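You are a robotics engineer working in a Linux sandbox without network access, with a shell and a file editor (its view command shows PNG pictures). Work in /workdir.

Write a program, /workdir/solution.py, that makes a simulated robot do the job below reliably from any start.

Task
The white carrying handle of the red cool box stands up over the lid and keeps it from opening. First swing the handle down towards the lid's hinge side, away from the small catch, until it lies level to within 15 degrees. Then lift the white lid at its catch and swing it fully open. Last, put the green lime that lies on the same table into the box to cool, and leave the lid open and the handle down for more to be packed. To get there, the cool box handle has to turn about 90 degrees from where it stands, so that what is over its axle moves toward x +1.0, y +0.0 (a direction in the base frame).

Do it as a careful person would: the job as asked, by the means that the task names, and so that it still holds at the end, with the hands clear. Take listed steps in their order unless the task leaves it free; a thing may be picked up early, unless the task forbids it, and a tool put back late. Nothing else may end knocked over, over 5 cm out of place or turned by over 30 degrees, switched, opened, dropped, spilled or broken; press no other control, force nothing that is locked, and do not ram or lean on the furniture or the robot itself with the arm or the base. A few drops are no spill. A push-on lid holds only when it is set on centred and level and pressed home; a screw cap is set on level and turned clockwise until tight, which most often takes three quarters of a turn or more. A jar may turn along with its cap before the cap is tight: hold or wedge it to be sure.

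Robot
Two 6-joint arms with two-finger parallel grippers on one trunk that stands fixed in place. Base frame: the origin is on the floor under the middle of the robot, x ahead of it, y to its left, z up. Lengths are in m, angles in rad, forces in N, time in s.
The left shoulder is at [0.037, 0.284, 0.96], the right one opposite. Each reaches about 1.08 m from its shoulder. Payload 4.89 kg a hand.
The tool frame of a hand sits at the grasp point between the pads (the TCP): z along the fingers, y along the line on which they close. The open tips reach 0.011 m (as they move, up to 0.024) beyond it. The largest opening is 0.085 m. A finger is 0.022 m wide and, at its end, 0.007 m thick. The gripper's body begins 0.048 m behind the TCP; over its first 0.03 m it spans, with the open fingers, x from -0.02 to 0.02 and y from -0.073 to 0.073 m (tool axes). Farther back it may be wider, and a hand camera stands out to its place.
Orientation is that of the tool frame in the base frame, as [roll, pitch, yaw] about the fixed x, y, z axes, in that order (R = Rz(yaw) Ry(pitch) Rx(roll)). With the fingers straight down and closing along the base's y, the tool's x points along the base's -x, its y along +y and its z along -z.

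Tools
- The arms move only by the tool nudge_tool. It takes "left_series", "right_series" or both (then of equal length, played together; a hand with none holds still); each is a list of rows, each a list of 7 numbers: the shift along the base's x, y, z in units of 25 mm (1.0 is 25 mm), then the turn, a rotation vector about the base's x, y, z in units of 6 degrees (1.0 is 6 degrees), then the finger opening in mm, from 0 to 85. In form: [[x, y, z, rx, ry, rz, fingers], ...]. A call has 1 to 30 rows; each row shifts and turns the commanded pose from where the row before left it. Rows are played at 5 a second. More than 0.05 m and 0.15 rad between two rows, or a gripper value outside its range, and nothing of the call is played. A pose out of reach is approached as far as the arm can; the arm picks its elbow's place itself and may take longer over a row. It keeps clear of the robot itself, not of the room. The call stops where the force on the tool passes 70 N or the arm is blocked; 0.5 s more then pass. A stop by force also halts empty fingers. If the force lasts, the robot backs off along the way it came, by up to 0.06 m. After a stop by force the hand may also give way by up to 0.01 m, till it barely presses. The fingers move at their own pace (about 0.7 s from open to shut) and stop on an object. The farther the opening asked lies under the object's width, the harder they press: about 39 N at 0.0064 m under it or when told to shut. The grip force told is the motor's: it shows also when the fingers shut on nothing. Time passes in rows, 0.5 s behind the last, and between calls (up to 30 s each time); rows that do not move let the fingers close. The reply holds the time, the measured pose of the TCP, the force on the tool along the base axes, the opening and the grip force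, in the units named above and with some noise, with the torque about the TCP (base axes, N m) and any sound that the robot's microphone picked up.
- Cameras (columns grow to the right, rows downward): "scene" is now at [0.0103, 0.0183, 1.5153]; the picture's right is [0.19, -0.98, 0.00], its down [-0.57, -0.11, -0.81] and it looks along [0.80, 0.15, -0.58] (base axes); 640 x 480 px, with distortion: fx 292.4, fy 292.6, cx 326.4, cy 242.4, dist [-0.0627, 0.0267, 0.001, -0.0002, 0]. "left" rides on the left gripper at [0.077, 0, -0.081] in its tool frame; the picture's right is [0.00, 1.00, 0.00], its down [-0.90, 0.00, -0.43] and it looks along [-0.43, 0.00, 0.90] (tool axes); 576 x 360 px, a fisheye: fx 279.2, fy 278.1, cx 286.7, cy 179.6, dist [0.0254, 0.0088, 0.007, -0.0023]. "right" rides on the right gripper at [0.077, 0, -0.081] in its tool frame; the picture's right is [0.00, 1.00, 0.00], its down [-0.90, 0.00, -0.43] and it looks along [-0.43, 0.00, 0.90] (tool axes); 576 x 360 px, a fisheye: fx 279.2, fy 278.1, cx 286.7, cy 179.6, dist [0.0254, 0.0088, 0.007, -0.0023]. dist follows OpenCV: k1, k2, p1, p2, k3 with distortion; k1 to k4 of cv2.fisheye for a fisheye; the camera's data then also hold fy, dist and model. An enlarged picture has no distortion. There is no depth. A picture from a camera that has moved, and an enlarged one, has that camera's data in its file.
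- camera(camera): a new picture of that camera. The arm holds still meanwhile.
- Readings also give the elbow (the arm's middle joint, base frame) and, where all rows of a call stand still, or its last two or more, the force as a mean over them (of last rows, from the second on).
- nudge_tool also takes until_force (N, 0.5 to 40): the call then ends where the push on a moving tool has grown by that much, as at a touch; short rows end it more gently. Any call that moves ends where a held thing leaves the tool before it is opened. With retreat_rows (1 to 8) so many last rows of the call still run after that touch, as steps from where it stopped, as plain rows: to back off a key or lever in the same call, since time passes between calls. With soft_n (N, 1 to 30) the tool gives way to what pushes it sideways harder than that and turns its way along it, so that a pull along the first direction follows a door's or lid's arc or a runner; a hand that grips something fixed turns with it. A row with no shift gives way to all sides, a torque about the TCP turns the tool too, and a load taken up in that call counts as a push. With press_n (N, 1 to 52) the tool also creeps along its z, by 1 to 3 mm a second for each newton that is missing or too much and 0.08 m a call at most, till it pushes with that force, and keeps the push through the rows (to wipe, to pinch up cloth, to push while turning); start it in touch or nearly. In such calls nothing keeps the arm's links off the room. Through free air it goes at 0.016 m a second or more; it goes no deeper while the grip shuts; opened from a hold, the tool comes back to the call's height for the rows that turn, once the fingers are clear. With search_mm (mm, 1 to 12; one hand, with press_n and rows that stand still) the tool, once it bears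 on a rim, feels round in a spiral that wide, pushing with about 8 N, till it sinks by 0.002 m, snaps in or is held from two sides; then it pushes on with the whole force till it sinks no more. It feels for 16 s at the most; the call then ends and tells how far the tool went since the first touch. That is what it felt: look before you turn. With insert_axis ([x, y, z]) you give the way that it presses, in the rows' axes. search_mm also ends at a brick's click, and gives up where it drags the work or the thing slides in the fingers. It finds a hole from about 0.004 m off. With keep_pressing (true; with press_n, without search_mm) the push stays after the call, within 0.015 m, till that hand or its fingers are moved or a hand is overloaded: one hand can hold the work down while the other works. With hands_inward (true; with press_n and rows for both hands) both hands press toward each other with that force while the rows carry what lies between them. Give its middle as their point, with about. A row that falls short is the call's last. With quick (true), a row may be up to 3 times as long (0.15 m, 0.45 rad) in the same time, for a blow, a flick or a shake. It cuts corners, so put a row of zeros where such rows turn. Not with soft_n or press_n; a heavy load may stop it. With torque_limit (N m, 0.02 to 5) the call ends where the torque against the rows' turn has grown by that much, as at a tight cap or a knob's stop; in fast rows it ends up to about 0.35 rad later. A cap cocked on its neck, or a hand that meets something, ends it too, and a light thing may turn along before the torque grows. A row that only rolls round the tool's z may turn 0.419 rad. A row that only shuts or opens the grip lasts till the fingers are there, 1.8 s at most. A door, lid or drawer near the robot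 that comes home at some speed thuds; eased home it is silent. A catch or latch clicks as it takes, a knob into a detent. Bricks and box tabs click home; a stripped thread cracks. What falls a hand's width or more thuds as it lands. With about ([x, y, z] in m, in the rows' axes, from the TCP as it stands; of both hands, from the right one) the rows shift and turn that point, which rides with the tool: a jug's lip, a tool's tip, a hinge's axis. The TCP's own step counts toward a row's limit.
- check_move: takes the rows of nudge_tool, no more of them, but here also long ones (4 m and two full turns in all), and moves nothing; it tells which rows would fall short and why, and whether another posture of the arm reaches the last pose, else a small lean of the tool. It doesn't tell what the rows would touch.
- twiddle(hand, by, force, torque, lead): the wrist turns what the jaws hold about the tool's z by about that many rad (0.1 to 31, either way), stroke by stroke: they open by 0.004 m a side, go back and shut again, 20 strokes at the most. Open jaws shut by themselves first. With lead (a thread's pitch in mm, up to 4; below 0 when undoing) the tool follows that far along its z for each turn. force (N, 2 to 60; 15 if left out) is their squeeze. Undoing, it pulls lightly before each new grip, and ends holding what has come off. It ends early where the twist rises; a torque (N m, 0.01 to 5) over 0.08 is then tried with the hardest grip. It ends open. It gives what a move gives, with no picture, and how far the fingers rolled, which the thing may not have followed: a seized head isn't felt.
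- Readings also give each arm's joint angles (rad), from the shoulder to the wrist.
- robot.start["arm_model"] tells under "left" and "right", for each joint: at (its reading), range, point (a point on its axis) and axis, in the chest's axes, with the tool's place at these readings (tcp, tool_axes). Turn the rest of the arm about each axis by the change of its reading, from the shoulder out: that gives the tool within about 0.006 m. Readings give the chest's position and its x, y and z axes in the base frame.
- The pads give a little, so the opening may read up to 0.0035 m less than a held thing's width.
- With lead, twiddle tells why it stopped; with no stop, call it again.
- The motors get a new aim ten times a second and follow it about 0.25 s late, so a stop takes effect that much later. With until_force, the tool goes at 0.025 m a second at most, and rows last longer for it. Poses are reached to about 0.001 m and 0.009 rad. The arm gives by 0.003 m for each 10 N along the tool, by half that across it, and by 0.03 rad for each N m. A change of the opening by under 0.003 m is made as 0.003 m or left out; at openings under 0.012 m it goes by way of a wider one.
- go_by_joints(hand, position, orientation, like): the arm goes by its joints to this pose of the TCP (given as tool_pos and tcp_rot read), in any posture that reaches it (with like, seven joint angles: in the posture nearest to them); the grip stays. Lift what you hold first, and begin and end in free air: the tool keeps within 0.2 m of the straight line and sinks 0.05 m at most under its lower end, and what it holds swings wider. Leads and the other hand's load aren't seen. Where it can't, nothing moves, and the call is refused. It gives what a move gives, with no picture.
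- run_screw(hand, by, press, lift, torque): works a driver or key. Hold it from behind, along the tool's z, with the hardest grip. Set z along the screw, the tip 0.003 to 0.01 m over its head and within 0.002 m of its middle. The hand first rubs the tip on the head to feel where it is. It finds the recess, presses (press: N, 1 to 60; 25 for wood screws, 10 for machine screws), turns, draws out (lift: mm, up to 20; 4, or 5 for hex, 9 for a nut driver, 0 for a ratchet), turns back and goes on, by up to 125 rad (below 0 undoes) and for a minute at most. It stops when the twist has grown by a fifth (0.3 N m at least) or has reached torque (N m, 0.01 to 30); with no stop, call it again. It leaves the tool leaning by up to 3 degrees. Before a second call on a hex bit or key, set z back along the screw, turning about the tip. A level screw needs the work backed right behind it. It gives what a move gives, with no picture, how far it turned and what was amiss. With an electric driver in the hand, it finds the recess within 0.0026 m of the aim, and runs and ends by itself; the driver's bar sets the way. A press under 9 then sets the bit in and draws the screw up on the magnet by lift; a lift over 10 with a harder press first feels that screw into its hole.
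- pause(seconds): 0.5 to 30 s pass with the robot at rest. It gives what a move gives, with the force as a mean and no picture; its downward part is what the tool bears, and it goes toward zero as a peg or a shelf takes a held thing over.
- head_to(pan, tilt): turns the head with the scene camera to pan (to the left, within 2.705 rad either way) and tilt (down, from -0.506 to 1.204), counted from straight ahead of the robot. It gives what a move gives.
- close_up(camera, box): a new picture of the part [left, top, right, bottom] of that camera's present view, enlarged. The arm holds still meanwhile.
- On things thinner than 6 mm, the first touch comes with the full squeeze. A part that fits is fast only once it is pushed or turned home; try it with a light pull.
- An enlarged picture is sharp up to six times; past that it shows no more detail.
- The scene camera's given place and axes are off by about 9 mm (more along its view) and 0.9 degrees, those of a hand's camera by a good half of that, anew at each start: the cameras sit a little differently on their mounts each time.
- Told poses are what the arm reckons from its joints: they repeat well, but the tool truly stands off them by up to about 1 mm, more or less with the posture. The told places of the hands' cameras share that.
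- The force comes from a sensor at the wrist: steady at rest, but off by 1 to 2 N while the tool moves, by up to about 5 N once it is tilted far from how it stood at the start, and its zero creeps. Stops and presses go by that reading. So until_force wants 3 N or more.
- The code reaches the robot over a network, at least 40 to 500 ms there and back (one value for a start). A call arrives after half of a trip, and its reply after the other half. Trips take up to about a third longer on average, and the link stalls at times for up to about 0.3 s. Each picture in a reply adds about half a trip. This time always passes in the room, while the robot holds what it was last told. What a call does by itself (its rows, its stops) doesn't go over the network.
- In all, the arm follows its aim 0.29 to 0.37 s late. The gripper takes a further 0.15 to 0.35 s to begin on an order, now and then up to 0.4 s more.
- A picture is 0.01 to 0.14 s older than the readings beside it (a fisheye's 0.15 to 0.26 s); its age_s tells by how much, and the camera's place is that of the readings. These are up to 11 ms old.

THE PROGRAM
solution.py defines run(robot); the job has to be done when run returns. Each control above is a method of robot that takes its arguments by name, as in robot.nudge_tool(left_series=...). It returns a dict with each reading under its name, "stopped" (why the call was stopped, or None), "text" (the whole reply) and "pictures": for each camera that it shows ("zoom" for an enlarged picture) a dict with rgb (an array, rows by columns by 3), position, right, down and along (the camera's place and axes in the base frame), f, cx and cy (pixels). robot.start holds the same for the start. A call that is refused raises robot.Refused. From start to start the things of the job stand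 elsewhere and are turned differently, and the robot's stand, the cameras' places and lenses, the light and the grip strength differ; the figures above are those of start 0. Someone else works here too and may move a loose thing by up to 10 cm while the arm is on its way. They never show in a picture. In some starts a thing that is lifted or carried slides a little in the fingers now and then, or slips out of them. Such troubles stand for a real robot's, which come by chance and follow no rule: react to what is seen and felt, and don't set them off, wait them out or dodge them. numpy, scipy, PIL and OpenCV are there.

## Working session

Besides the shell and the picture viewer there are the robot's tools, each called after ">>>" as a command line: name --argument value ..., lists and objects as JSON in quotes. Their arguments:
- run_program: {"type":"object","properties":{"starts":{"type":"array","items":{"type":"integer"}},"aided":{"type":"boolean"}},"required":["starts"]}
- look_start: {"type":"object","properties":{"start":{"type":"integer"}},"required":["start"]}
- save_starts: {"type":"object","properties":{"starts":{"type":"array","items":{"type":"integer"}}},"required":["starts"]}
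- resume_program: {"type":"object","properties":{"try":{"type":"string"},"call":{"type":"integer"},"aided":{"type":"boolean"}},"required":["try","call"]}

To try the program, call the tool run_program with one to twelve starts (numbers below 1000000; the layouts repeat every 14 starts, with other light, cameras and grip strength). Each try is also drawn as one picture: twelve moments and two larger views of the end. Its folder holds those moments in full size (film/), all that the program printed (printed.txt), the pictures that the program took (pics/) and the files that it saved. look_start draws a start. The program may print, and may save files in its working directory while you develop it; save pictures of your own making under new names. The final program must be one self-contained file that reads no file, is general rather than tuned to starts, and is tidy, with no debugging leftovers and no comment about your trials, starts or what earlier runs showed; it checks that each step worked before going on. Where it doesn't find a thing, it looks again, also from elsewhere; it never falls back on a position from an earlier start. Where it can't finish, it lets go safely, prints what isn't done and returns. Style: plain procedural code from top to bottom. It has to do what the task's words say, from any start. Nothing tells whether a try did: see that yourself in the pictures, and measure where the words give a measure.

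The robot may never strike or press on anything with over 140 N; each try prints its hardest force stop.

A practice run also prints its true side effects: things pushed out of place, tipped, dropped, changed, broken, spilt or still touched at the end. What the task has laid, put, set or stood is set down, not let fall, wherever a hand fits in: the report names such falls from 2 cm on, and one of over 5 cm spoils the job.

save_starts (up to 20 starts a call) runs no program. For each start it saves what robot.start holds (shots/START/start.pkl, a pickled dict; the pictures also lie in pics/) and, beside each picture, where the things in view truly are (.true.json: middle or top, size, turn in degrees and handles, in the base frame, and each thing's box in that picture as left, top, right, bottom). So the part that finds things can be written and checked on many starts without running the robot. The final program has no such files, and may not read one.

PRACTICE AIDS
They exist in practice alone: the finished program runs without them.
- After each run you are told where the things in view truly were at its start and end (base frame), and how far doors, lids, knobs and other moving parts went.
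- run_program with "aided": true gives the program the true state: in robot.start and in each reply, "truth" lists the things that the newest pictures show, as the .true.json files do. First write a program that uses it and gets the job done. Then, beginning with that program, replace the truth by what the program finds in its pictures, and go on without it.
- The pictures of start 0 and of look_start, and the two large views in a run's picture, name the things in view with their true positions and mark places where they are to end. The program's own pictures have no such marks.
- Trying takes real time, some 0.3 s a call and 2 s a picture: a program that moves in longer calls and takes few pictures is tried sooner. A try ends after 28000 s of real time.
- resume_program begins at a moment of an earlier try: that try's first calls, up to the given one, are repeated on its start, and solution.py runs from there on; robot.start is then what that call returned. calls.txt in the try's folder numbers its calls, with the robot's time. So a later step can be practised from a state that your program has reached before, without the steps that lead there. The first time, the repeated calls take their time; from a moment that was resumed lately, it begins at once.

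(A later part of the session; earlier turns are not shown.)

View /workdir/pics/m.png

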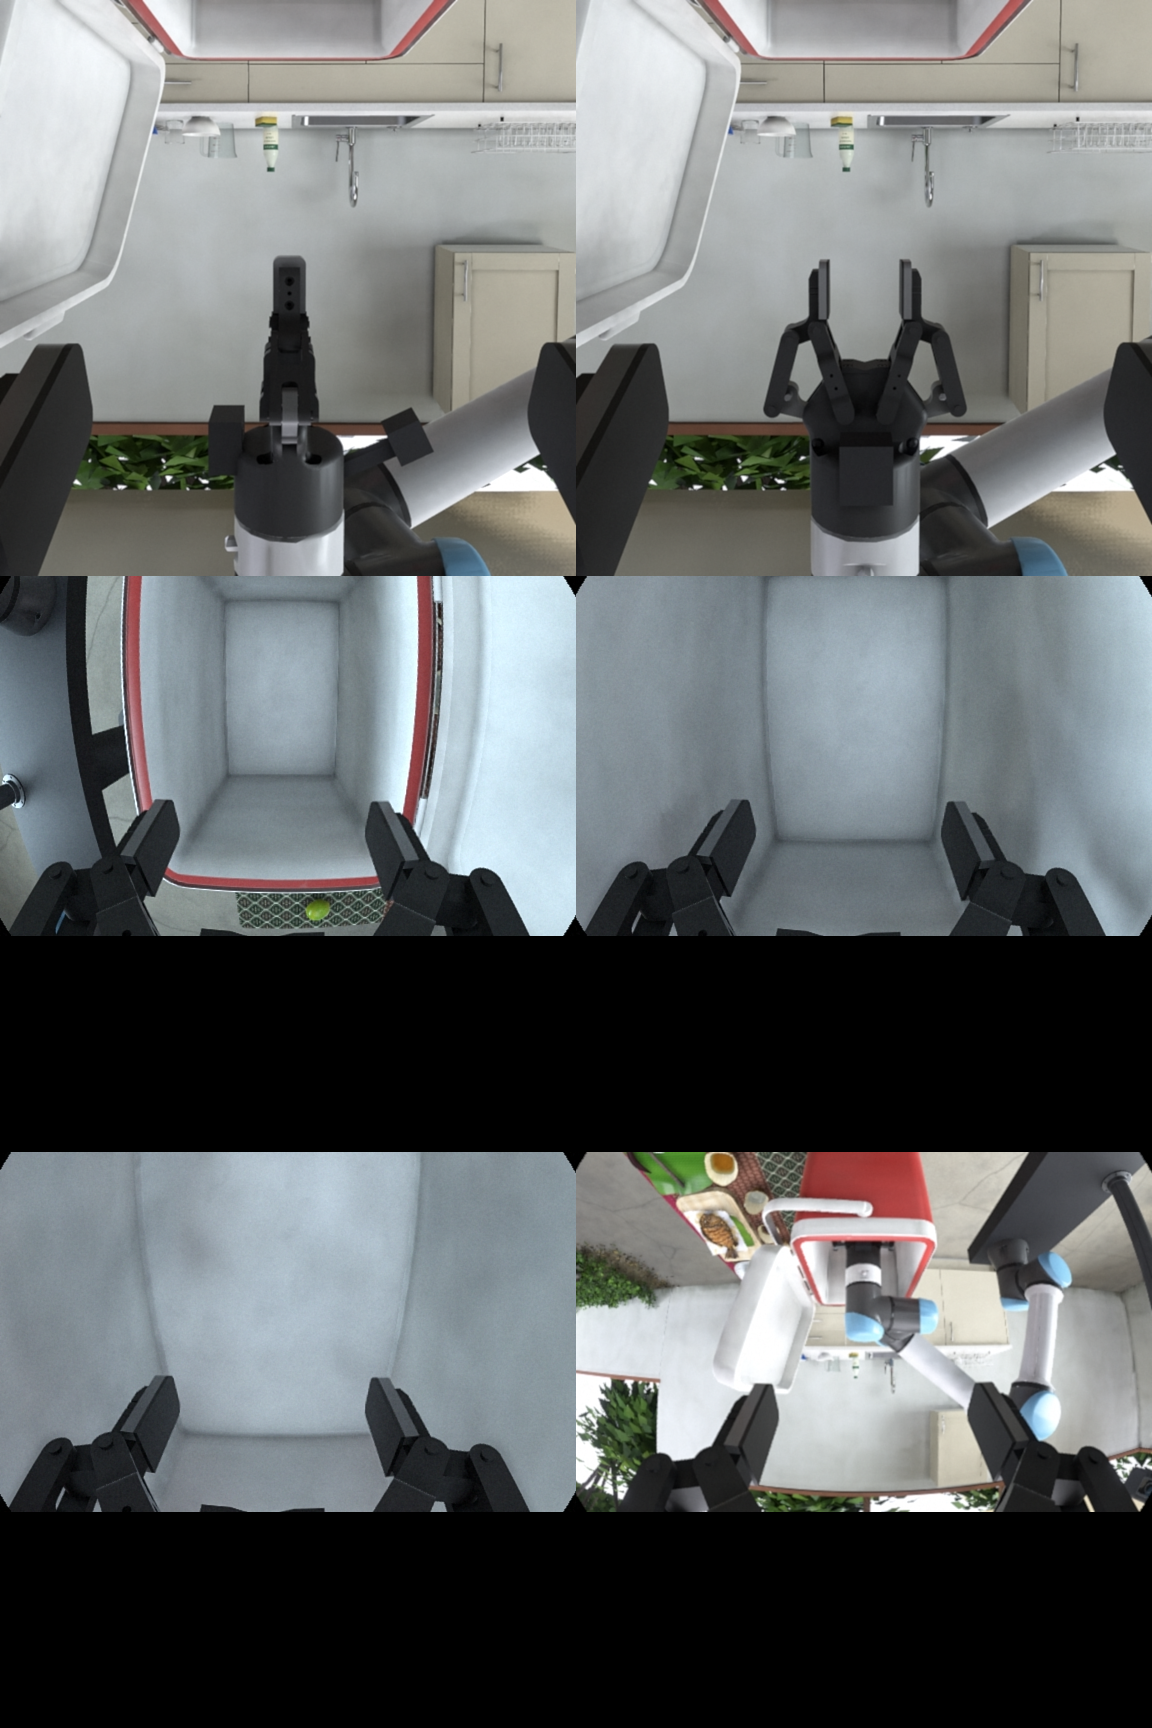

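```bash
cd /workdir && cat > dev/cam.py <<'EOF'
import numpy as np, cv2, json
def load(path):
    d = json.load(open(path.replace(".png", ".json")))
    d = {k: (np.array(v) if isinstance(v, list) else v) for k, v in d.items()}
    d["rgb"] = cv2.imread(path)[:, :, ::-1].copy()
    return d
def axes(pic):
    return np.array([pic["right"], pic["down"], pic["along"]], float)
def pixels(pic, q):
    k = pic.get("dist")
    if pic.get("model") == "fisheye":
        r = np.maximum(np.hypot(q[..., 0], q[..., 1]), 1e-9)
        t = np.arctan2(r, q[..., 2])
        s = t * (1 + k[0] * t**2 + k[1] * t**4 + k[2] * t**6 + k[3] * t**8) / r
        x, y = q[..., 0] * s, q[..., 1] * s
    else:
        z = np.maximum(q[..., 2], 1e-6)
        x, y = q[..., 0] / z, q[..., 1] / z
        if k is not None:
            r2 = x * x + y * y
            s = 1 + k[0] * r2 + k[1] * r2**2 + k[4] * r2**3
            x, y = x * s + 2 * k[2] * x * y + k[3] * (r2 + 2 * x * x), y * s + k[2] * (r2 + 2 * y * y) + 2 * k[3] * x * y
    return np.stack([pic["cx"] + pic["f"] * x, pic["cy"] + pic.get("fy", pic["f"]) * y], -1)
def project(pic, P):
    return pixels(pic, (np.asarray(P, float) - pic["position"]) @ axes(pic).T)
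def rays(pic, px):
    px = np.asarray(px, float).reshape(-1, 1, 2)
    K = np.array([[pic["f"], 0, pic["cx"]], [0, pic.get("fy", pic["f"]), pic["cy"]], [0, 0, 1.0]])
    if pic.get("model") == "fisheye":
        n = cv2.fisheye.undistortPoints(px, K, np.asarray(pic["dist"], float))
    else:
        n = cv2.undistortPoints(px, K, np.asarray(pic.get("dist", np.zeros(5)), float))
    d = np.c_[n.reshape(-1, 2), np.ones(len(n))] @ axes(pic)
    return d / np.linalg.norm(d, axis=1)[:, None]
def tri(obs):
    A = np.zeros((3, 3)); b = np.zeros(3)
    for pic, px in obs:
        d = rays(pic, px)[0]; M = np.eye(3) - np.outer(d, d); A += M; b += M @ pic["position"]
    return np.linalg.solve(A, b)
def onplane(pic, px, z):
    d = rays(pic, px)
    return pic["position"] + d * ((z - pic["position"][2]) / d[:, 2])[:, None]
EOF
cd dev && python3 -c "
from cam import *
np.set_printoptions(precision=4,suppress=True)
d='../runs/005_start0/pics/'
a,b,c=[load(d+n) for n in ('087_left.png','089_left.png','091_left.png')]
C=np.array([0.575,0.192,0]); an=np.radians(-0.95); u=np.array([np.cos(an),np.sin(an),0]); v=np.array([-u[1],u[0],0]); B=np.array([u,v,[0,0,1]])
L=lambda p:(p-C)@B.T
print(L(tri([(a,(228,199)),(b,(202,263)),(c,(185,281))])),L(tri([(a,(335,199)),(b,(360,265))])))
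for z in (0.77,0.78,0.79): print(z,L(onplane(a,[(226,25),(340,25),(228,199),(335,199),(226,110),(338,110)],z)))
print(L(onplane(a,[(139,100),(126,100),(419,100),(432,100),(290,302),(290,314)],1.038)))
z=load(d+'081_zoom.png'); z2=load(d+'083_zoom.png')
def onv(pic,px,vv):
    r=rays(pic,px); o=L(pic['position']); r=r@B.T
    return o+r*((vv-o[1])/r[:,1])[:,None]-[0,0,1.25]
print(onv(z,[(274,257),(305,257),(209,405),(209,470),(244,405),(235,470),(343,470),(382,418),(412,408),(433,452),(404,465),(262,400),(317,400),(224,544)],-0.1))
print(onv(z2,[(243,260),(253,260),(325,260),(335,260),(233,272),(233,318),(209,328),(188,410),(391,410),(235,470),(343,470),(290,360)],-0.1))
"
```

```text
[-0.0994 -0.1458  0.7827] [ 0.085  -0.1396  0.7961]
0.77 [[-0.1021  0.1602  0.77  ]
 [ 0.0917  0.1599  0.77  ]
 [-0.1048 -0.1488  0.77  ]
 [ 0.0892 -0.1485  0.77  ]
 [-0.102   0.0106  0.77  ]
 [ 0.0887  0.0104  0.77  ]]
0.78 [[-0.1     0.157   0.78  ]
 [ 0.0897  0.1567  0.78  ]
 [-0.1026 -0.1455  0.78  ]
 [ 0.0873 -0.1452  0.78  ]
 [-0.0998  0.0105  0.78  ]
 [ 0.0868  0.0104  0.78  ]]
0.79 [[-0.0978  0.1538  0.79  ]
 [ 0.0878  0.1536  0.79  ]
 [-0.1004 -0.1422  0.79  ]
 [ 0.0854 -0.1419  0.79  ]
 [-0.0977  0.0105  0.79  ]
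 [ 0.0849  0.0104  0.79  ]]
[[-0.117   0.0218  1.038 ]
 [-0.1294  0.0229  1.038 ]
 [ 0.1042  0.0211  1.038 ]
 [ 0.1162  0.0221  1.038 ]
 [ 0.0039 -0.1611  1.038 ]
 [ 0.004  -0.1764  1.038 ]]
[[ 0.0057 -0.1    -0.0241]
 [-0.0151 -0.1    -0.0241]
 [ 0.0502 -0.1     0.0775]
 [ 0.0505 -0.1     0.1232]
 [ 0.0263 -0.1     0.0775]
 [ 0.0326 -0.1     0.1232]
 [-0.0417 -0.1     0.1232]
 [-0.0681 -0.1     0.0866]
 [-0.0885 -0.1     0.0796]
 [-0.1034 -0.1     0.1104]
 [-0.0836 -0.1     0.1196]
 [ 0.014  -0.1     0.074 ]
 [-0.0236 -0.1     0.074 ]
 [ 0.0405 -0.1     0.176 ]]
[[ 0.0263 -0.1    -0.0222]
 [ 0.0196 -0.1    -0.0222]
 [-0.0287 -0.1    -0.0222]
 [-0.0355 -0.1    -0.0222]
 [ 0.0331 -0.1    -0.014 ]
 [ 0.0332 -0.1     0.0173]
 [ 0.0495 -0.1     0.0241]
 [ 0.0642 -0.1     0.0808]
 [-0.0744 -0.1     0.0808]
 [ 0.0323 -0.1     0.1229]
 [-0.0419 -0.1     0.1229]
 [-0.0053 -0.1     0.0461]]
```

```bash
cd /workdir/dev && cat > truth.py <<'EOF'
import json, numpy as np
def truth(i):
    seen = {}
    for c in ['scene', 'left', 'right']:
        for th in json.load(open(f'/workdir/shots/{i}/pics/000_{c}.true.json'))['things']:
            seen.setdefault(th['name'], th)
    return parse(seen)
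def parse(seen):
    c = np.array(seen['cool box handle']['pivot'])[:2]
    d = np.array(seen['cool box lid']['pivot'])[:2] - np.array(seen['cool box lid']['handles'][0])[:2]
    lime = seen.get('lime')
    return np.array([c[0], c[1], 0.75, np.arctan2(d[1], d[0])]), (np.array(lime['centre']) if lime else None), (np.radians(lime['yaw']) if lime else None)
EOF
cat > arm.py <<'EOF'
import numpy as np
from scipy.spatial.transform import Rotation as Rot
UP = np.array([0.0, 0.0, 1.0])
SHOULDER = np.array([0.06, 0.42, 0.96])
UPPER, FORE, SIDE, WRIST, HAND = 0.425, 0.392, 0.134, 0.1, 0.242
LOW = np.array([-2.967, -1.658, 0.035, -1.152, 0.0, -3.054]); HIGH = np.array([2.967, 1.955, 2.862, 4.765, 2.967, 3.054])
def dot(a, b): return np.sum(a * b, -1)
def unit(v): return v / np.maximum(np.linalg.norm(v, axis=-1, keepdims=True), 1e-9)
def mirror(hand): return np.array([1.0, 1.0 if hand == "left" else -1.0, 1.0])
def joints_for(hand, p, R):
    m = mirror(hand)
    x, z = R[..., 0] * m, R[..., 2] * m
    w = p * m - HAND * z - SHOULDER
    heading = np.arctan2(w[..., 1], w[..., 0]) + np.arcsin(np.minimum(SIDE / np.hypot(w[..., 0], w[..., 1]), 1))
    out = np.stack([np.cos(heading), np.sin(heading), 0 * heading], -1)
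    side = np.cross(UP, out)
    link = unit(np.cross(z, side))
    w = w - WRIST * link
    r, h = dot(w, out), w[..., 2]
    q3 = np.arccos(np.clip((r * r + h * h - UPPER**2 - FORE**2) / (2 * UPPER * FORE), -1, 1))
    q2 = np.arctan2(r, h) - np.arctan2(FORE * np.sin(q3), UPPER + FORE * np.cos(q3))
    q4 = (q2 + q3 + np.arctan2(link[..., 2], dot(link, out)) + 1.3) % (2 * np.pi) - 1.3
    q6 = np.arctan2(dot(np.cross(link, x), z), -dot(link, x))
    return np.stack([-heading, q2, q3, q4, np.arccos(np.clip(-dot(z, side), -1, 1)), q6], -1)
def links_for(hand, q):
    m = mirror(hand)
    q1, q2, q3, q4, q5, q6 = (q[..., i, None] for i in range(6))
    out = np.concatenate([np.cos(q1), -np.sin(q1), 0 * q1], -1)
    side = np.cross(UP, out)
    elbow = SHOULDER + UPPER * (np.sin(q2) * out + np.cos(q2) * UP)
    fore = elbow + FORE * (np.sin(q2 + q3) * out + np.cos(q2 + q3) * UP) - 0.007 * side
    link = np.cos(q2 + q3 - q4) * out - np.sin(q2 + q3 - q4) * UP
    bend = fore - (SIDE - 0.007) * side
    wrist = bend + WRIST * link
    z = -np.cos(q5) * side - np.sin(q5) * np.cross(link, side)
    x = -np.cos(q6) * link + np.sin(q6) * np.cross(z, link)
    p = wrist + HAND * z
    bones = [(SHOULDER - 0.138 * side, elbow - 0.138 * side, 0.056, 7), (elbow - 0.14 * side, elbow, 0.058, 3), (elbow, fore, 0.041, 15),
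             (fore + 0.02 * side, bend, 0.041, 8), (bend - 0.015 * link, wrist, 0.041, 6), (wrist - 0.02 * z, p - 0.105 * z, 0.041, 8)]
    balls = [a + (b - a) * t for a, b, _, n in bones for t in np.linspace(0, 1, n)]
    radii = [r for _, _, r, n in bones for _ in range(n)]
    x, z = x * m, z * m
    return p * m, np.stack([x, np.cross(z, x), z], -1), np.stack(balls, -2) * m, np.array(radii)
HAND_BALLS = np.array([[0.092, 0, -0.099, 0.027], [0.06, 0, -0.112, 0.014], [-0.04, 0, -0.09, 0.022], [-0.04, 0, -0.11, 0.022], [0, 0, -0.07, 0.026],
    [0, 0.056, -0.075, 0.018], [0, -0.056, -0.075, 0.018], [0, 0.045, -0.036, 0.018], [0, -0.045, -0.036, 0.018]])
def box_axes(box): 
    c, s = np.cos(box[3]), np.sin(box[3]); return np.array([[c, -s, 0], [s, c, 0], [0, 0, 1.0]])
def outline(p, a, b, r):
    x, y = np.abs(p[..., 0]) - a + r, np.abs(p[..., 1]) - b + r
    return np.hypot(np.maximum(x, 0), np.maximum(y, 0)) + np.minimum(np.maximum(x, y), 0) - r
def solid(a, b): return np.hypot(np.maximum(a, 0), np.maximum(b, 0)) + np.minimum(np.maximum(a, b), 0)
def turn_y(p, a):
    c, s = np.cos(a), np.sin(a)
    return np.stack([c * p[..., 0] + s * p[..., 2], p[..., 1] + 0 * c, c * p[..., 2] - s * p[..., 0]], -1)
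def box_distance(box, P, lid, handle):
    p = (P - box[:3]) @ box_axes(box)
    depth = np.clip(0.288 - p[..., 2], 0, 0.288)
    wall = np.maximum(outline(p, 0.128, 0.185, 0.03), -outline(p, 0.106, 0.161, 0.02) - 0.05 * depth)
    d = solid(wall, p[..., 2] - 0.288)
    l = turn_y(p - [0.13, 0, 0.289], -lid) + [0.13, 0, 0]
    d = np.minimum(d, solid(outline(l, 0.128, 0.185, 0.03), np.abs(l[..., 2] - 0.036) - 0.036))
    h = turn_y(p - [0, 0, 0.238], -handle)
    d = np.minimum(d, solid(np.maximum(np.abs(outline(h[..., [2, 1]], 0.185, 0.198, 0.03)) - 0.006, -h[..., 2] - 0.012), np.abs(h[..., 0]) - 0.013))
    return d
def clearance(hand, q, box, lid, handle):
    p, R, balls, radii = links_for(hand, q)
    balls = np.concatenate([balls, p[..., None, :] + HAND_BALLS[:, :3] @ np.swapaxes(R, -1, -2)], -2)
    radii = np.r_[radii, HAND_BALLS[:, 3]]
    return box_distance(box, balls, lid, handle) - radii
EOF
cat > t_place.py <<'EOF'
from arm import *; from truth import *
import time
np.set_printoptions(precision=3, suppress=True, linewidth=200)
for hand, q in (("left", [0.604, 0.407, 2.667, 4.648, 2.157, 0.0]), ("right", [-0.206, -0.136, 2.126, 1.449, 0.346, -2.145]), ("left",[0.342, 0.239, 1.278, 1.456, 1.756, -1.239])):
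    p, R, _, _ = links_for(hand, np.array(q)); print(p, R[:, 0], R[:, 2], joints_for(hand, p, R))
from scipy.optimize import minimize
for i in range(14):
    box, lime, ly = truth(i); B = box_axes(box)
    for hand in ("right", "left"):
      res=[]
      for zt in (0.812, 0.83):
        def poses(x):
            p = box[:3] + np.stack([x[..., 0], x[..., 1], 0 * x[..., 0] + zt - 0.75], -1) @ B.T
            R = (Rot.from_rotvec(np.stack([x[..., 2], x[..., 3], 0 * x[..., 0]], -1)) * Rot.from_rotvec(x[..., 4:5] * UP)).as_matrix() @ np.diag([-1, 1, -1.0])
            return p, B @ R
        def score(x):
            p, R = poses(x); q = joints_for(hand, p, R)
            c = clearance(hand, q, box, np.radians(105), np.radians(96)).min(-1)
            tips = np.stack([p + s * 0.037 * R[..., 1] + 0.012 * R[..., 2] for s in (-1, 1)], -2)
            c = np.minimum(c, box_distance(box, tips, 1.83, 1.67).min(-1) - 0.02)
            return np.minimum(c, 0.1 * np.minimum(q - LOW, HIGH - q).min(-1) - 0.01)
        rng = np.random.default_rng(0); lo = np.array([-0.06, -0.11, -0.6, -0.6, -3.14]); X = rng.uniform(lo, -lo, (3000, 5))
        for k in range(8):
            s = score(X); e = X[np.argsort(-s)[:40]]; X = np.r_[e, np.clip(e[rng.integers(0, 40, 600)] + rng.normal(size=(600, 5)) * lo * 0.15 * 0.7**k, lo, -lo)]
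        x = X[0]; p, R = poses(x); q = joints_for(hand, p, R)
        res.append("%.3f %s worst %d" % (score(x), x, clearance(hand, q, box, 1.83, 1.67).argmin()))
      print(i, hand, *res, sep=" | ")
EOF
time python3 t_place.py
```

```text
[0.386 0.195 1.06 ] [ 0.003 -0.002 -1.   ] [ 1.    -0.018  0.003] [0.604 0.407 2.667 4.648 2.157 0.   ]
[ 0.471 -0.136  1.1  ] [-0.001 -0.291 -0.957] [ 0.021  0.957 -0.291] [-0.206 -0.136  2.126  1.449  0.346 -2.145]
[0.574 0.142 1.15 ] [0.015 0.981 0.194] [ 0.005  0.194 -0.981] [ 0.342  0.239  1.278  1.456  1.756 -1.239]
0 | right | 0.016 [-0.032  0.013 -0.281  0.185  2.344] worst 20 | 0.027 [-0.015 -0.002 -0.288  0.123  2.083] worst 21
0 | left | 0.019 [-0.021 -0.057  0.148  0.278 -0.967] worst 39 | 0.027 [-0.01  -0.05   0.121  0.219 -0.929] worst 33
1 | right | 0.017 [-0.024  0.015 -0.24   0.219  0.936] worst 20 | 0.030 [-0.012  0.017 -0.244  0.175  0.977] worst 20
1 | left | 0.023 [-0.019 -0.051  0.176  0.257 -0.859] worst 33 | 0.030 [-0.011 -0.023  0.238  0.208 -0.979] worst 40
2 | right | 0.007 [-0.059  0.013 -0.112  0.339 -3.13 ] worst 25 | 0.018 [-0.024  0.002 -0.161  0.209  0.981] worst 21
2 | left | 0.026 [-0.013  0.     0.37   0.213 -1.027] worst 39 | 0.032 [-0.01  -0.023  0.218  0.193 -0.949] worst 52
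3 | right | 0.014 [-0.039 -0.047 -0.387  0.119 -2.636] worst 33 | 0.025 [-0.019 -0.039 -0.349  0.046  2.33 ] worst 47
3 | left | 0.018 [-0.019 -0.047  0.109  0.277 -1.04 ] worst 33 | 0.026 [-0.015 -0.043  0.115  0.242 -1.006] worst 33
4 | right | -0.004 [0.006 0.106 0.237 0.267 2.108] worst 38 | 0.013 [-0.02   0.102  0.255  0.298  1.342] worst 25
4 | left | -0.003 [-0.036  0.042  0.399 -0.134  2.409] worst 39 | 0.006 [-0.014 -0.052  0.231 -0.211 -2.674] worst 40
5 | right | 0.002 [-0.055 -0.025 -0.263  0.198  2.776] worst 22 | 0.016 [-0.038 -0.027 -0.274  0.138  2.571] worst 25
5 | left | 0.018 [-0.017 -0.059  0.133  0.265 -1.131] worst 33 | 0.027 [-0.016 -0.061  0.112  0.246 -0.897] worst 40
6 | right | 0.010 [-0.059  0.018 -0.145  0.344  3.101] worst 47 | 0.022 [-0.018  0.012 -0.169  0.192  1.025] worst 20
6 | left | 0.024 [-0.018 -0.032  0.238  0.243 -0.901] worst 39 | 0.031 [-0.012 -0.031  0.166  0.208 -0.944] worst 33
7 | right | 0.026 [-0.012  0.024 -0.273  0.21   1.101] worst 33 | 0.032 [-0.01  -0.014 -0.364  0.18   0.952] worst 47
7 | left | 0.024 [-0.01  -0.015  0.314  0.207 -0.958] worst 39 | 0.032 [-0.01   0.005  0.385  0.188 -0.934] worst 38
8 | right | -0.001 [-0.06   0.012 -0.094  0.28   2.856] worst 33 | 0.013 [-0.032 -0.082 -0.102  0.368 -0.807] worst 27
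8 | left | 0.024 [-0.015 -0.035  0.24   0.233 -0.982] worst 33 | 0.031 [-0.01  -0.054  0.13   0.202 -0.926] worst 33
9 | right | 0.010 [-0.047 -0.007 -0.274  0.206  2.73 ] worst 21 | 0.023 [-0.025 -0.011 -0.297  0.122  2.329] worst 21
9 | left | 0.019 [-0.018 -0.073  0.092  0.268 -0.909] worst 33 | 0.027 [-0.016 -0.045  0.073  0.244 -0.904] worst 33
10 | right | 0.003 [-0.06  -0.011 -0.215  0.276  2.976] worst 22 | 0.016 [-0.035 -0.003 -0.19   0.181  2.507] worst 21
10 | left | 0.022 [-0.015 -0.049  0.207  0.242 -1.093] worst 33 | 0.030 [-0.013 -0.044  0.161  0.217 -0.953] worst 33
11 | right | 0.010 [-0.035 -0.06  -0.379  0.01  -2.462] worst 53 | 0.021 [-0.021 -0.052 -0.337 -0.045 -2.484] worst 25
11 | left | 0.017 [-0.024 -0.08  -0.017  0.299 -0.816] worst 39 | 0.026 [-0.016 -0.034 -0.033  0.251 -1.008] worst 40
12 | right | -0.004 [-0.06  -0.006 -0.128  0.248  3.14 ] worst 22 | 0.012 [-0.031 -0.092 -0.047  0.342 -0.885] worst 28
12 | left | 0.024 [-0.014 -0.046  0.208  0.229 -0.86 ] worst 39 | 0.032 [-0.01  -0.049  0.15   0.201 -0.942] worst 52
13 | right | 0.016 [-0.034 -0.004 -0.238  0.164  2.475] worst 25 | 0.027 [-0.015 -0.01  -0.284  0.08   2.175] worst 25
13 | left | 0.020 [-0.014 -0.045  0.221  0.244 -1.845] worst 39 | 0.028 [-0.013 -0.042  0.143  0.226 -0.969] worst 40
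real	0m5.076s
user	0m4.719s
sys	0m0.458s
```

>>> save_starts --starts '[14,15,16,17,18,19,20,21,22,23,24,25,26,27,32,46,60,33,39,41]'

```text
shots/14: start.pkl, pics/000_scene.true.json, pics/000_right.true.json, pics/000_left.true.json
shots/15: start.pkl, pics/000_scene.true.json, pics/000_right.true.json, pics/000_left.true.json
shots/16: start.pkl, pics/000_scene.true.json, pics/000_right.true.json, pics/000_left.true.json
shots/17: start.pkl, pics/000_scene.true.json, pics/000_right.true.json, pics/000_left.true.json
shots/18: start.pkl, pics/000_scene.true.json, pics/000_right.true.json, pics/000_left.true.json
shots/19: start.pkl, pics/000_scene.true.json, pics/000_right.true.json, pics/000_left.true.json
shots/20: start.pkl, pics/000_scene.true.json, pics/000_right.true.json, pics/000_left.true.json
shots/21: start.pkl, pics/000_scene.true.json, pics/000_right.true.json, pics/000_left.true.json
shots/22: start.pkl, pics/000_scene.true.json, pics/000_right.true.json, pics/000_left.true.json
shots/23: start.pkl, pics/000_scene.true.json, pics/000_right.true.json, pics/000_left.true.json
shots/24: start.pkl, pics/000_scene.true.json, pics/000_right.true.json, pics/000_left.true.json
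shots/25: start.pkl, pics/000_scene.true.json, pics/000_right.true.json, pics/000_left.true.json
shots/26: start.pkl, pics/000_scene.true.json, pics/000_right.true.json, pics/000_left.true.json
shots/27: start.pkl, pics/000_scene.true.json, pics/000_right.true.json, pics/000_left.true.json
shots/32: start.pkl, pics/000_scene.true.json, pics/000_right.true.json, pics/000_left.true.json
shots/46: start.pkl, pics/000_scene.true.json, pics/000_right.true.json, pics/000_left.true.json
shots/60: start.pkl, pics/000_scene.true.json, pics/000_right.true.json, pics/000_left.true.json
shots/33: start.pkl, pics/000_scene.true.json, pics/000_right.true.json, pics/000_left.true.json
shots/39: start.pkl, pics/000_scene.true.json, pics/000_right.true.json, pics/000_left.true.json
shots/41: start.pkl, pics/000_scene.true.json, pics/000_right.true.json, pics/000_left.true.json
```

```bash
cd /workdir/dev && cat > t_red.py <<'EOF'
import pickle, cv2, numpy as np
def redness(rgb):
    c = cv2.GaussianBlur(rgb.astype(np.float32), (0, 0), 0.6)
    r, g, b = c[..., 0], c[..., 1], c[..., 2]
    return (r - np.maximum(g, b) - np.abs(g - b) * 0.7) / (r + 25)
T = []
for i in (0, 4, 9, 11, 13, 3):
    s = pickle.load(open(f'../shots/{i}/start.pkl', 'rb'))
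    row = []
    for c in ('scene', 'left', 'right'):
        im = s['pictures'][c]['rgb']; m = redness(im)
        o = im.copy(); o[m > 0.2] = (0, 0, 255); o[m > 0.33] = (255, 255, 0)
        o = o[120:480, 30:606] if c == 'scene' else o
        row.append(o[40:320, 70:500])
    T.append(np.hstack(row))
cv2.imwrite('../pics/m.png', np.vstack(T[:4])[:, :, ::-1])
EOF
python3 t_red.py; python3 -c "
from truth import *
for i in (0,14,4,18,32,46,60,13,27,41): print(i, truth(i))"
```

```text
0 (array([ 0.576     ,  0.192     ,  0.75      , -0.01498015]), array([ 0.654, -0.297,  0.773]), np.float64(-2.6179938779914944))
14 (array([ 0.576     ,  0.192     ,  0.75      , -0.01498015]), array([ 0.654, -0.297,  0.773]), np.float64(-2.6179938779914944))
4 (array([0.606     , 0.228     , 0.75      , 1.49602959]), array([ 0.753, -0.18 ,  0.773]), np.float64(2.897246558310587))
18 (array([0.606     , 0.228     , 0.75      , 1.49602959]), array([ 0.753, -0.18 ,  0.773]), np.float64(2.897246558310587))
32 (array([0.606     , 0.228     , 0.75      , 1.49602959]), array([ 0.753, -0.18 ,  0.773]), np.float64(2.897246558310587))
46 (array([0.606     , 0.228     , 0.75      , 1.49602959]), array([ 0.753, -0.18 ,  0.773]), np.float64(2.897246558310587))
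60 (array([0.606     , 0.228     , 0.75      , 1.49602959]), array([ 0.753, -0.18 ,  0.773]), np.float64(2.897246558310587))
13 (array([ 0.488     ,  0.036     ,  0.75      , -0.24951584]), array([ 0.391, -0.317,  0.773]), np.float64(1.361356816555577))
27 (array([ 0.488     ,  0.036     ,  0.75      , -0.24951584]), array([ 0.391, -0.317,  0.773]), np.float64(1.361356816555577))
41 (array([ 0.488     ,  0.036     ,  0.75      , -0.24951584]), array([ 0.391, -0.317,  0.773]), np.float64(1.361356816555577))
```

View /workdir/pics/m.png

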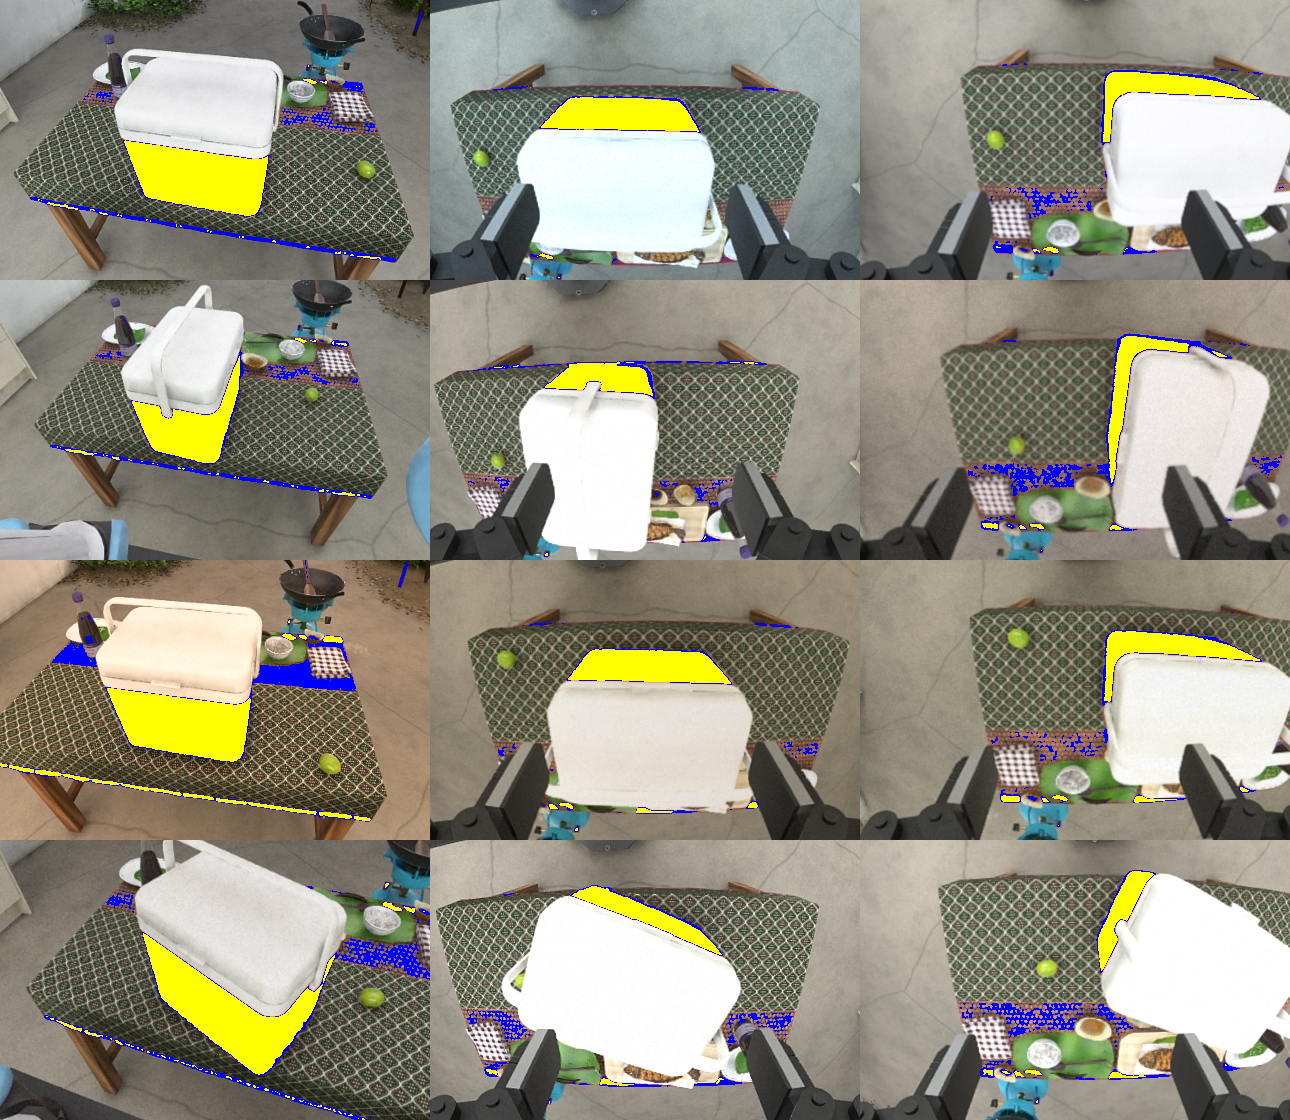

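```bash
cd /workdir/dev && cat > fit.py <<'EOF'
import numpy as np, cv2
from scipy.spatial.transform import Rotation as Rot
from scipy.optimize import least_squares
from cam import *
from arm import box_axes, unit, UP

def red_outline(pic, count=160):
    c = cv2.GaussianBlur(pic["rgb"].astype(np.float32), (0, 0), 0.7)
    r, g, b = c[..., 0], c[..., 1], c[..., 2]
    red = ((r - np.maximum(g, b) - 0.7 * np.abs(g - b)) / (r + 25) > 0.33).astype(np.uint8)
    red = cv2.morphologyEx(red, cv2.MORPH_OPEN, np.ones((5, 5), np.uint8))
    n, label, stats, _ = cv2.connectedComponentsWithStats(red)
    if n < 2: return np.zeros((0, 2)), red
    area = stats[1:, cv2.CC_STAT_AREA]
    red = np.isin(label, 1 + np.flatnonzero(area > max(0.15 * area.max(), 300))).astype(np.uint8)
    chroma = r - (g + b) / 2
    core = cv2.erode(red, np.ones((5, 5), np.uint8)).astype(np.float32)
    level = cv2.GaussianBlur(chroma * core, (0, 0), 4) / (cv2.GaussianBlur(core, (0, 0), 4) + 1e-6)
    field = np.where(cv2.dilate(red, np.ones((5, 5), np.uint8)) > 0, chroma - 0.5 * np.maximum(level, 30), -30).astype(np.float32)
    fine = (cv2.resize(field, None, fx=3, fy=3, interpolation=cv2.INTER_LINEAR) > 0).astype(np.uint8)
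    pts = [k[:, 0] for k in cv2.findContours(fine, cv2.RETR_EXTERNAL, cv2.CHAIN_APPROX_NONE)[0] if len(k) > 150]
    if not pts: return np.zeros((0, 2)), red
    pts = (np.concatenate(pts) - 1) / 3
    pts = pts[np.all((pts > 3) & (pts < np.array(red.shape[::-1]) - 4), 1)]
    return pts[::max(1, len(pts) // count)], red

def ring(a, b, r, z, n=5):
    t = np.linspace(0, np.pi / 2, n)
    x, y = a - r + r * np.cos(t), b - r + r * np.sin(t)
    return np.concatenate([np.c_[sx * x, sy * y, np.full(n, z)] for sx in (-1, 1) for sy in (-1, 1)])

def shape(s):
    a0, b0, r0, z0, a1, b1, r1, zb, A, B, R = s
    body = np.r_[ring(a0, b0, r0, z0), ring(a1, b1, r1, zb)]
    top = np.r_[ring(A, B, R, zb), ring(A, B, R, 0.288)]
    return body, top

def outside(points, corners):
    hull = corners[cv2.convexHull(corners.astype(np.float32), returnPoints=False)[:, 0]]
    edge = unit(np.roll(hull, -1, 0) - hull)
    normal = np.c_[edge[:, 1], -edge[:, 0]]
    return np.max(points @ normal.T - np.sum(hull * normal, 1), 1)

def misfit(box, pic, local, mount, shp):
    A = axes(pic)
    eye = pic["position"] + mount[:3] @ A
    d = Rot.from_rotvec(mount[3:]).apply(local) @ A
    B = box_axes(box)
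    z = unit(box[:3] + 0.2 * UP - eye); x = unit(np.cross(z, B[:, 0] + 0.31 * UP + 0.1 * B[:,1])); V = np.array([x, np.cross(z, x), z])
    flat = lambda q: q[:, :2] / np.maximum(q[:, 2:], 0.02)
    seen = flat(d @ V.T)
    body, top = (flat((box[:3] + s @ B.T - eye) @ V.T) for s in shp)
    return np.maximum(outside(seen, body), -outside(seen, top)) * (d @ z) * 290
EOF
cat > t_shape.py <<'EOF'
from fit import *; from truth import *
import pickle, os
np.set_printoptions(precision=4, suppress=True, linewidth=200)
ids = sorted(int(x) for x in os.listdir('../shots'))
data = []
for i in ids:
    s = pickle.load(open(f'../shots/{i}/start.pkl', 'rb')); box = truth(i)[0]
    for c in ('scene', 'left', 'right'):
        pic = s['pictures'][c]; pts, _ = red_outline(pic, 80)
        if len(pts) > 30: data.append((i, c, box, pic, rays(pic, pts) @ axes(pic).T))
s0 = np.array([0.11, 0.167, 0.03, 0.004, 0.125, 0.182, 0.03, 0.255, 0.128, 0.185, 0.03])
sig = {'scene': np.array([0.005] * 2 + [0.008] + [0.009] * 3), 'left': np.array([0.003] * 3 + [0.005] * 3)}; sig['right'] = sig['left']
free = [0, 1, 2, 3, 4, 5, 6, 7, 10]
def rob(r): return np.sign(r) * np.sqrt(np.log1p((r / 0.7)**2)) * 0.6
def res(x):
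    s = s0.copy(); s[free] = x[:len(free)]; shp = shape(s); out = []
    for k, (i, c, box, pic, loc) in enumerate(data):
        m = x[len(free) + 6 * k:len(free) + 6 * k + 6]
        out += [rob(misfit(box, pic, loc, m * sig[c], shp)), m]
    return np.concatenate(out)
from scipy.sparse import lil_matrix
N = sum(len(d[4]) + 6 for d in data); S = lil_matrix((N, len(free) + 6 * len(data))); o = 0
for k, d in enumerate(data):
    n = len(d[4]) + 6; S[o:o + n, :len(free)] = 1; S[o:o + n, len(free) + 6 * k:len(free) + 6 * k + 6] = 1; o += n
x0 = np.r_[s0[free], np.zeros(6 * len(data))]
for k, (i, c, box, pic, loc) in enumerate(data):
    x0[len(free) + 6 * k:len(free) + 6 * k + 6] = least_squares(lambda m: np.r_[misfit(box, pic, loc, m * sig[c], shape(s0)) * 0.5, m], np.zeros(6), loss='soft_l1').x
r = least_squares(res, x0, jac_sparsity=S, x_scale=np.r_[np.full(len(free), 0.003), np.ones(6 * len(data))], max_nfev=60)
s = s0.copy(); s[free] = r.x[:len(free)]; print(s)
M = r.x[len(free):].reshape(-1, 6)
for c in sig:
    m = np.array([M[k] * sig[c] for k, d in enumerate(data) if d[1] == c]); print(c, len(m), 'mean', m.mean(0), 'sd', m.std(0))
    print(np.round([np.median(np.abs(misfit(d[2], d[3], d[4], M[k] * sig[c], shape(s)))) for k, d in enumerate(data) if d[1] == c], 2))
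EOF
time python3 t_shape.py
```

```text
[ 0.1204  0.1772  0.0315 -0.0026  0.1296  0.1844  0.0431  0.2487  0.128   0.185   0.033 ]
scene 34 mean [ 0.0001  0.0005 -0.0004 -0.0023  0.0012  0.001 ] sd [0.0033 0.0039 0.0069 0.0069 0.0077 0.0073]
[0.11 0.15 0.15 0.13 0.19 0.11 0.14 0.11 0.14 0.15 0.15 0.17 0.15 0.11 0.09 0.12 0.13 0.13 0.25 0.13 0.1  0.12 0.15 0.12 0.11 0.16 0.14 0.13 0.26 0.12 0.14 0.11 0.1  0.22]
left 34 mean [ 0.0004  0.0003  0.0001 -0.001   0.0012 -0.0004] sd [0.0015 0.0019 0.0006 0.004  0.0028 0.0012]
[0.14 0.17 0.1  0.14 0.18 0.1  0.1  0.08 0.13 0.12 0.73 0.13 0.49 0.2  0.16 0.3  0.1  0.16 0.15 0.08 0.11 0.07 0.14 0.08 0.11 0.12 0.22 0.13 0.11 0.08 0.15 0.15 0.1  0.15]
right 32 mean [-0.0002  0.0006  0.0002 -0.0014 -0.0003 -0.0002] sd [0.0016 0.0016 0.0005 0.0036 0.0036 0.0017]
[0.09 0.12 0.11 0.17 0.3  0.09 0.14 0.5  0.24 0.15 0.2  0.09 0.15 0.28 0.21 0.08 0.21 0.27 0.13 0.1  0.21 0.17 0.15 0.14 0.08 0.22 0.15 0.3  0.16 0.13 0.12 0.1 ]
real	0m8.921s
user	0m8.759s
sys	0m0.395s
```

```bash
cd /workdir/dev && cat > t_bundle.py <<'EOF'
from fit import *; from truth import *
import pickle, os, time
np.set_printoptions(precision=1, suppress=True, linewidth=200)
ids = sorted(int(x) for x in os.listdir('../shots'))
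shp = shape([0.1204, 0.1772, 0.0315, -0.0026, 0.1296, 0.1844, 0.0431, 0.2487, 0.128, 0.185, 0.033])
sig = {'scene': np.array([0.004] * 2 + [0.008] + [0.009] * 3), 'left': np.array([0.003] * 3 + [0.005] * 3)}; sig['right'] = sig['left']
for zs in (0.001, 0.1):
  E = []
  for i in ids:
    s = pickle.load(open(f'../shots/{i}/start.pkl', 'rb')); box = truth(i)[0]; V = []
    for c in ('scene', 'left', 'right'):
        pic = s['pictures'][c]; pts, _ = red_outline(pic, 100)
        if len(pts) > 30: V.append((c, pic, rays(pic, pts) @ axes(pic).T))
    def res(x, sc):
        out = [x[4:], [(x[2] - 0.75) / zs]]
        for k, (c, pic, loc) in enumerate(V):
            r = misfit(x[:4], pic, loc, x[4 + 6 * k:10 + 6 * k] * sig[c], shp)
            out.append(np.sign(r) * np.sqrt(np.log1p((r / sc)**2)) * 0.7)
        return np.concatenate(out)
    x = np.r_[box + [0.005, -0.005, 0, 0.02], np.zeros(6 * len(V))]
    for sc in (4, 0.8): x = least_squares(res, x, args=(sc,), x_scale=np.r_[0.003, 0.003, 0.003, 0.01, np.ones(6 * len(V))]).x
    e = x[:4] - box; E.append(np.r_[e[:3] @ box_axes(box) * 1000, np.degrees(e[3])])
  E = np.array(E); print(zs, 'mean', E.mean(0), 'sd', E.std(0), 'max', np.abs(E).max(0))
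EOF
time python3 t_bundle.py; python3 -c "
from cam import *
a=load('../runs/005_start0/pics/087_left.png'); b=load('../runs/005_start0/pics/092_right.png'); c=load('../runs/004_start0/pics/078_right.png')
print(tri([(a,(14,216)),(b,(541,30)),(c,(565,29))]))
print(onplane(b,[(395,108),(455,0),(576,110)],0.797))
import pickle
for i,px in ((7,(196,199)),(13,(239,192)),(0,(209,199)),(2,(166,178))):
    s=pickle.load(open(f'../shots/{i}/start.pkl','rb'))['pictures']['scene']; print(i, onplane(s,[px],1.0))
s=pickle.load(open('../shots/0/start.pkl','rb'))['pictures']; print(tri([(s['scene'],(209,199)),(s['right'],(505,283))]))
"
```

```text
0.001 mean [-0.7 -0.8  0.  -0.1] sd [3.6 5.  0.2 0.5] max [ 9.2 11.5  0.4  1.6]
0.1 mean [-0.9 -0.7  0.6 -0.1] sd [4.2 5.3 6.7 0.5] max [12.4 12.4 15.1  1.6]
[-9.27934864e-02  1.94974295e-04  7.99914088e-01]
[[ 0.16650014  0.52334597  0.797     ]
 [ 0.2006307  -0.01373526  0.797     ]
 [-0.71916022  0.35303129  0.797     ]]
7 [[0.88469903 0.39617276 1.        ]]
13 [[0.84469592 0.4325537  1.        ]]
0 [[0.91244763 0.65113286 1.        ]]
2 [[1.02686292 0.60398982 1.        ]]
[0.9107078  0.65151943 1.00657209]
real	0m14.930s
user	0m14.508s
sys	0m0.700s
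```

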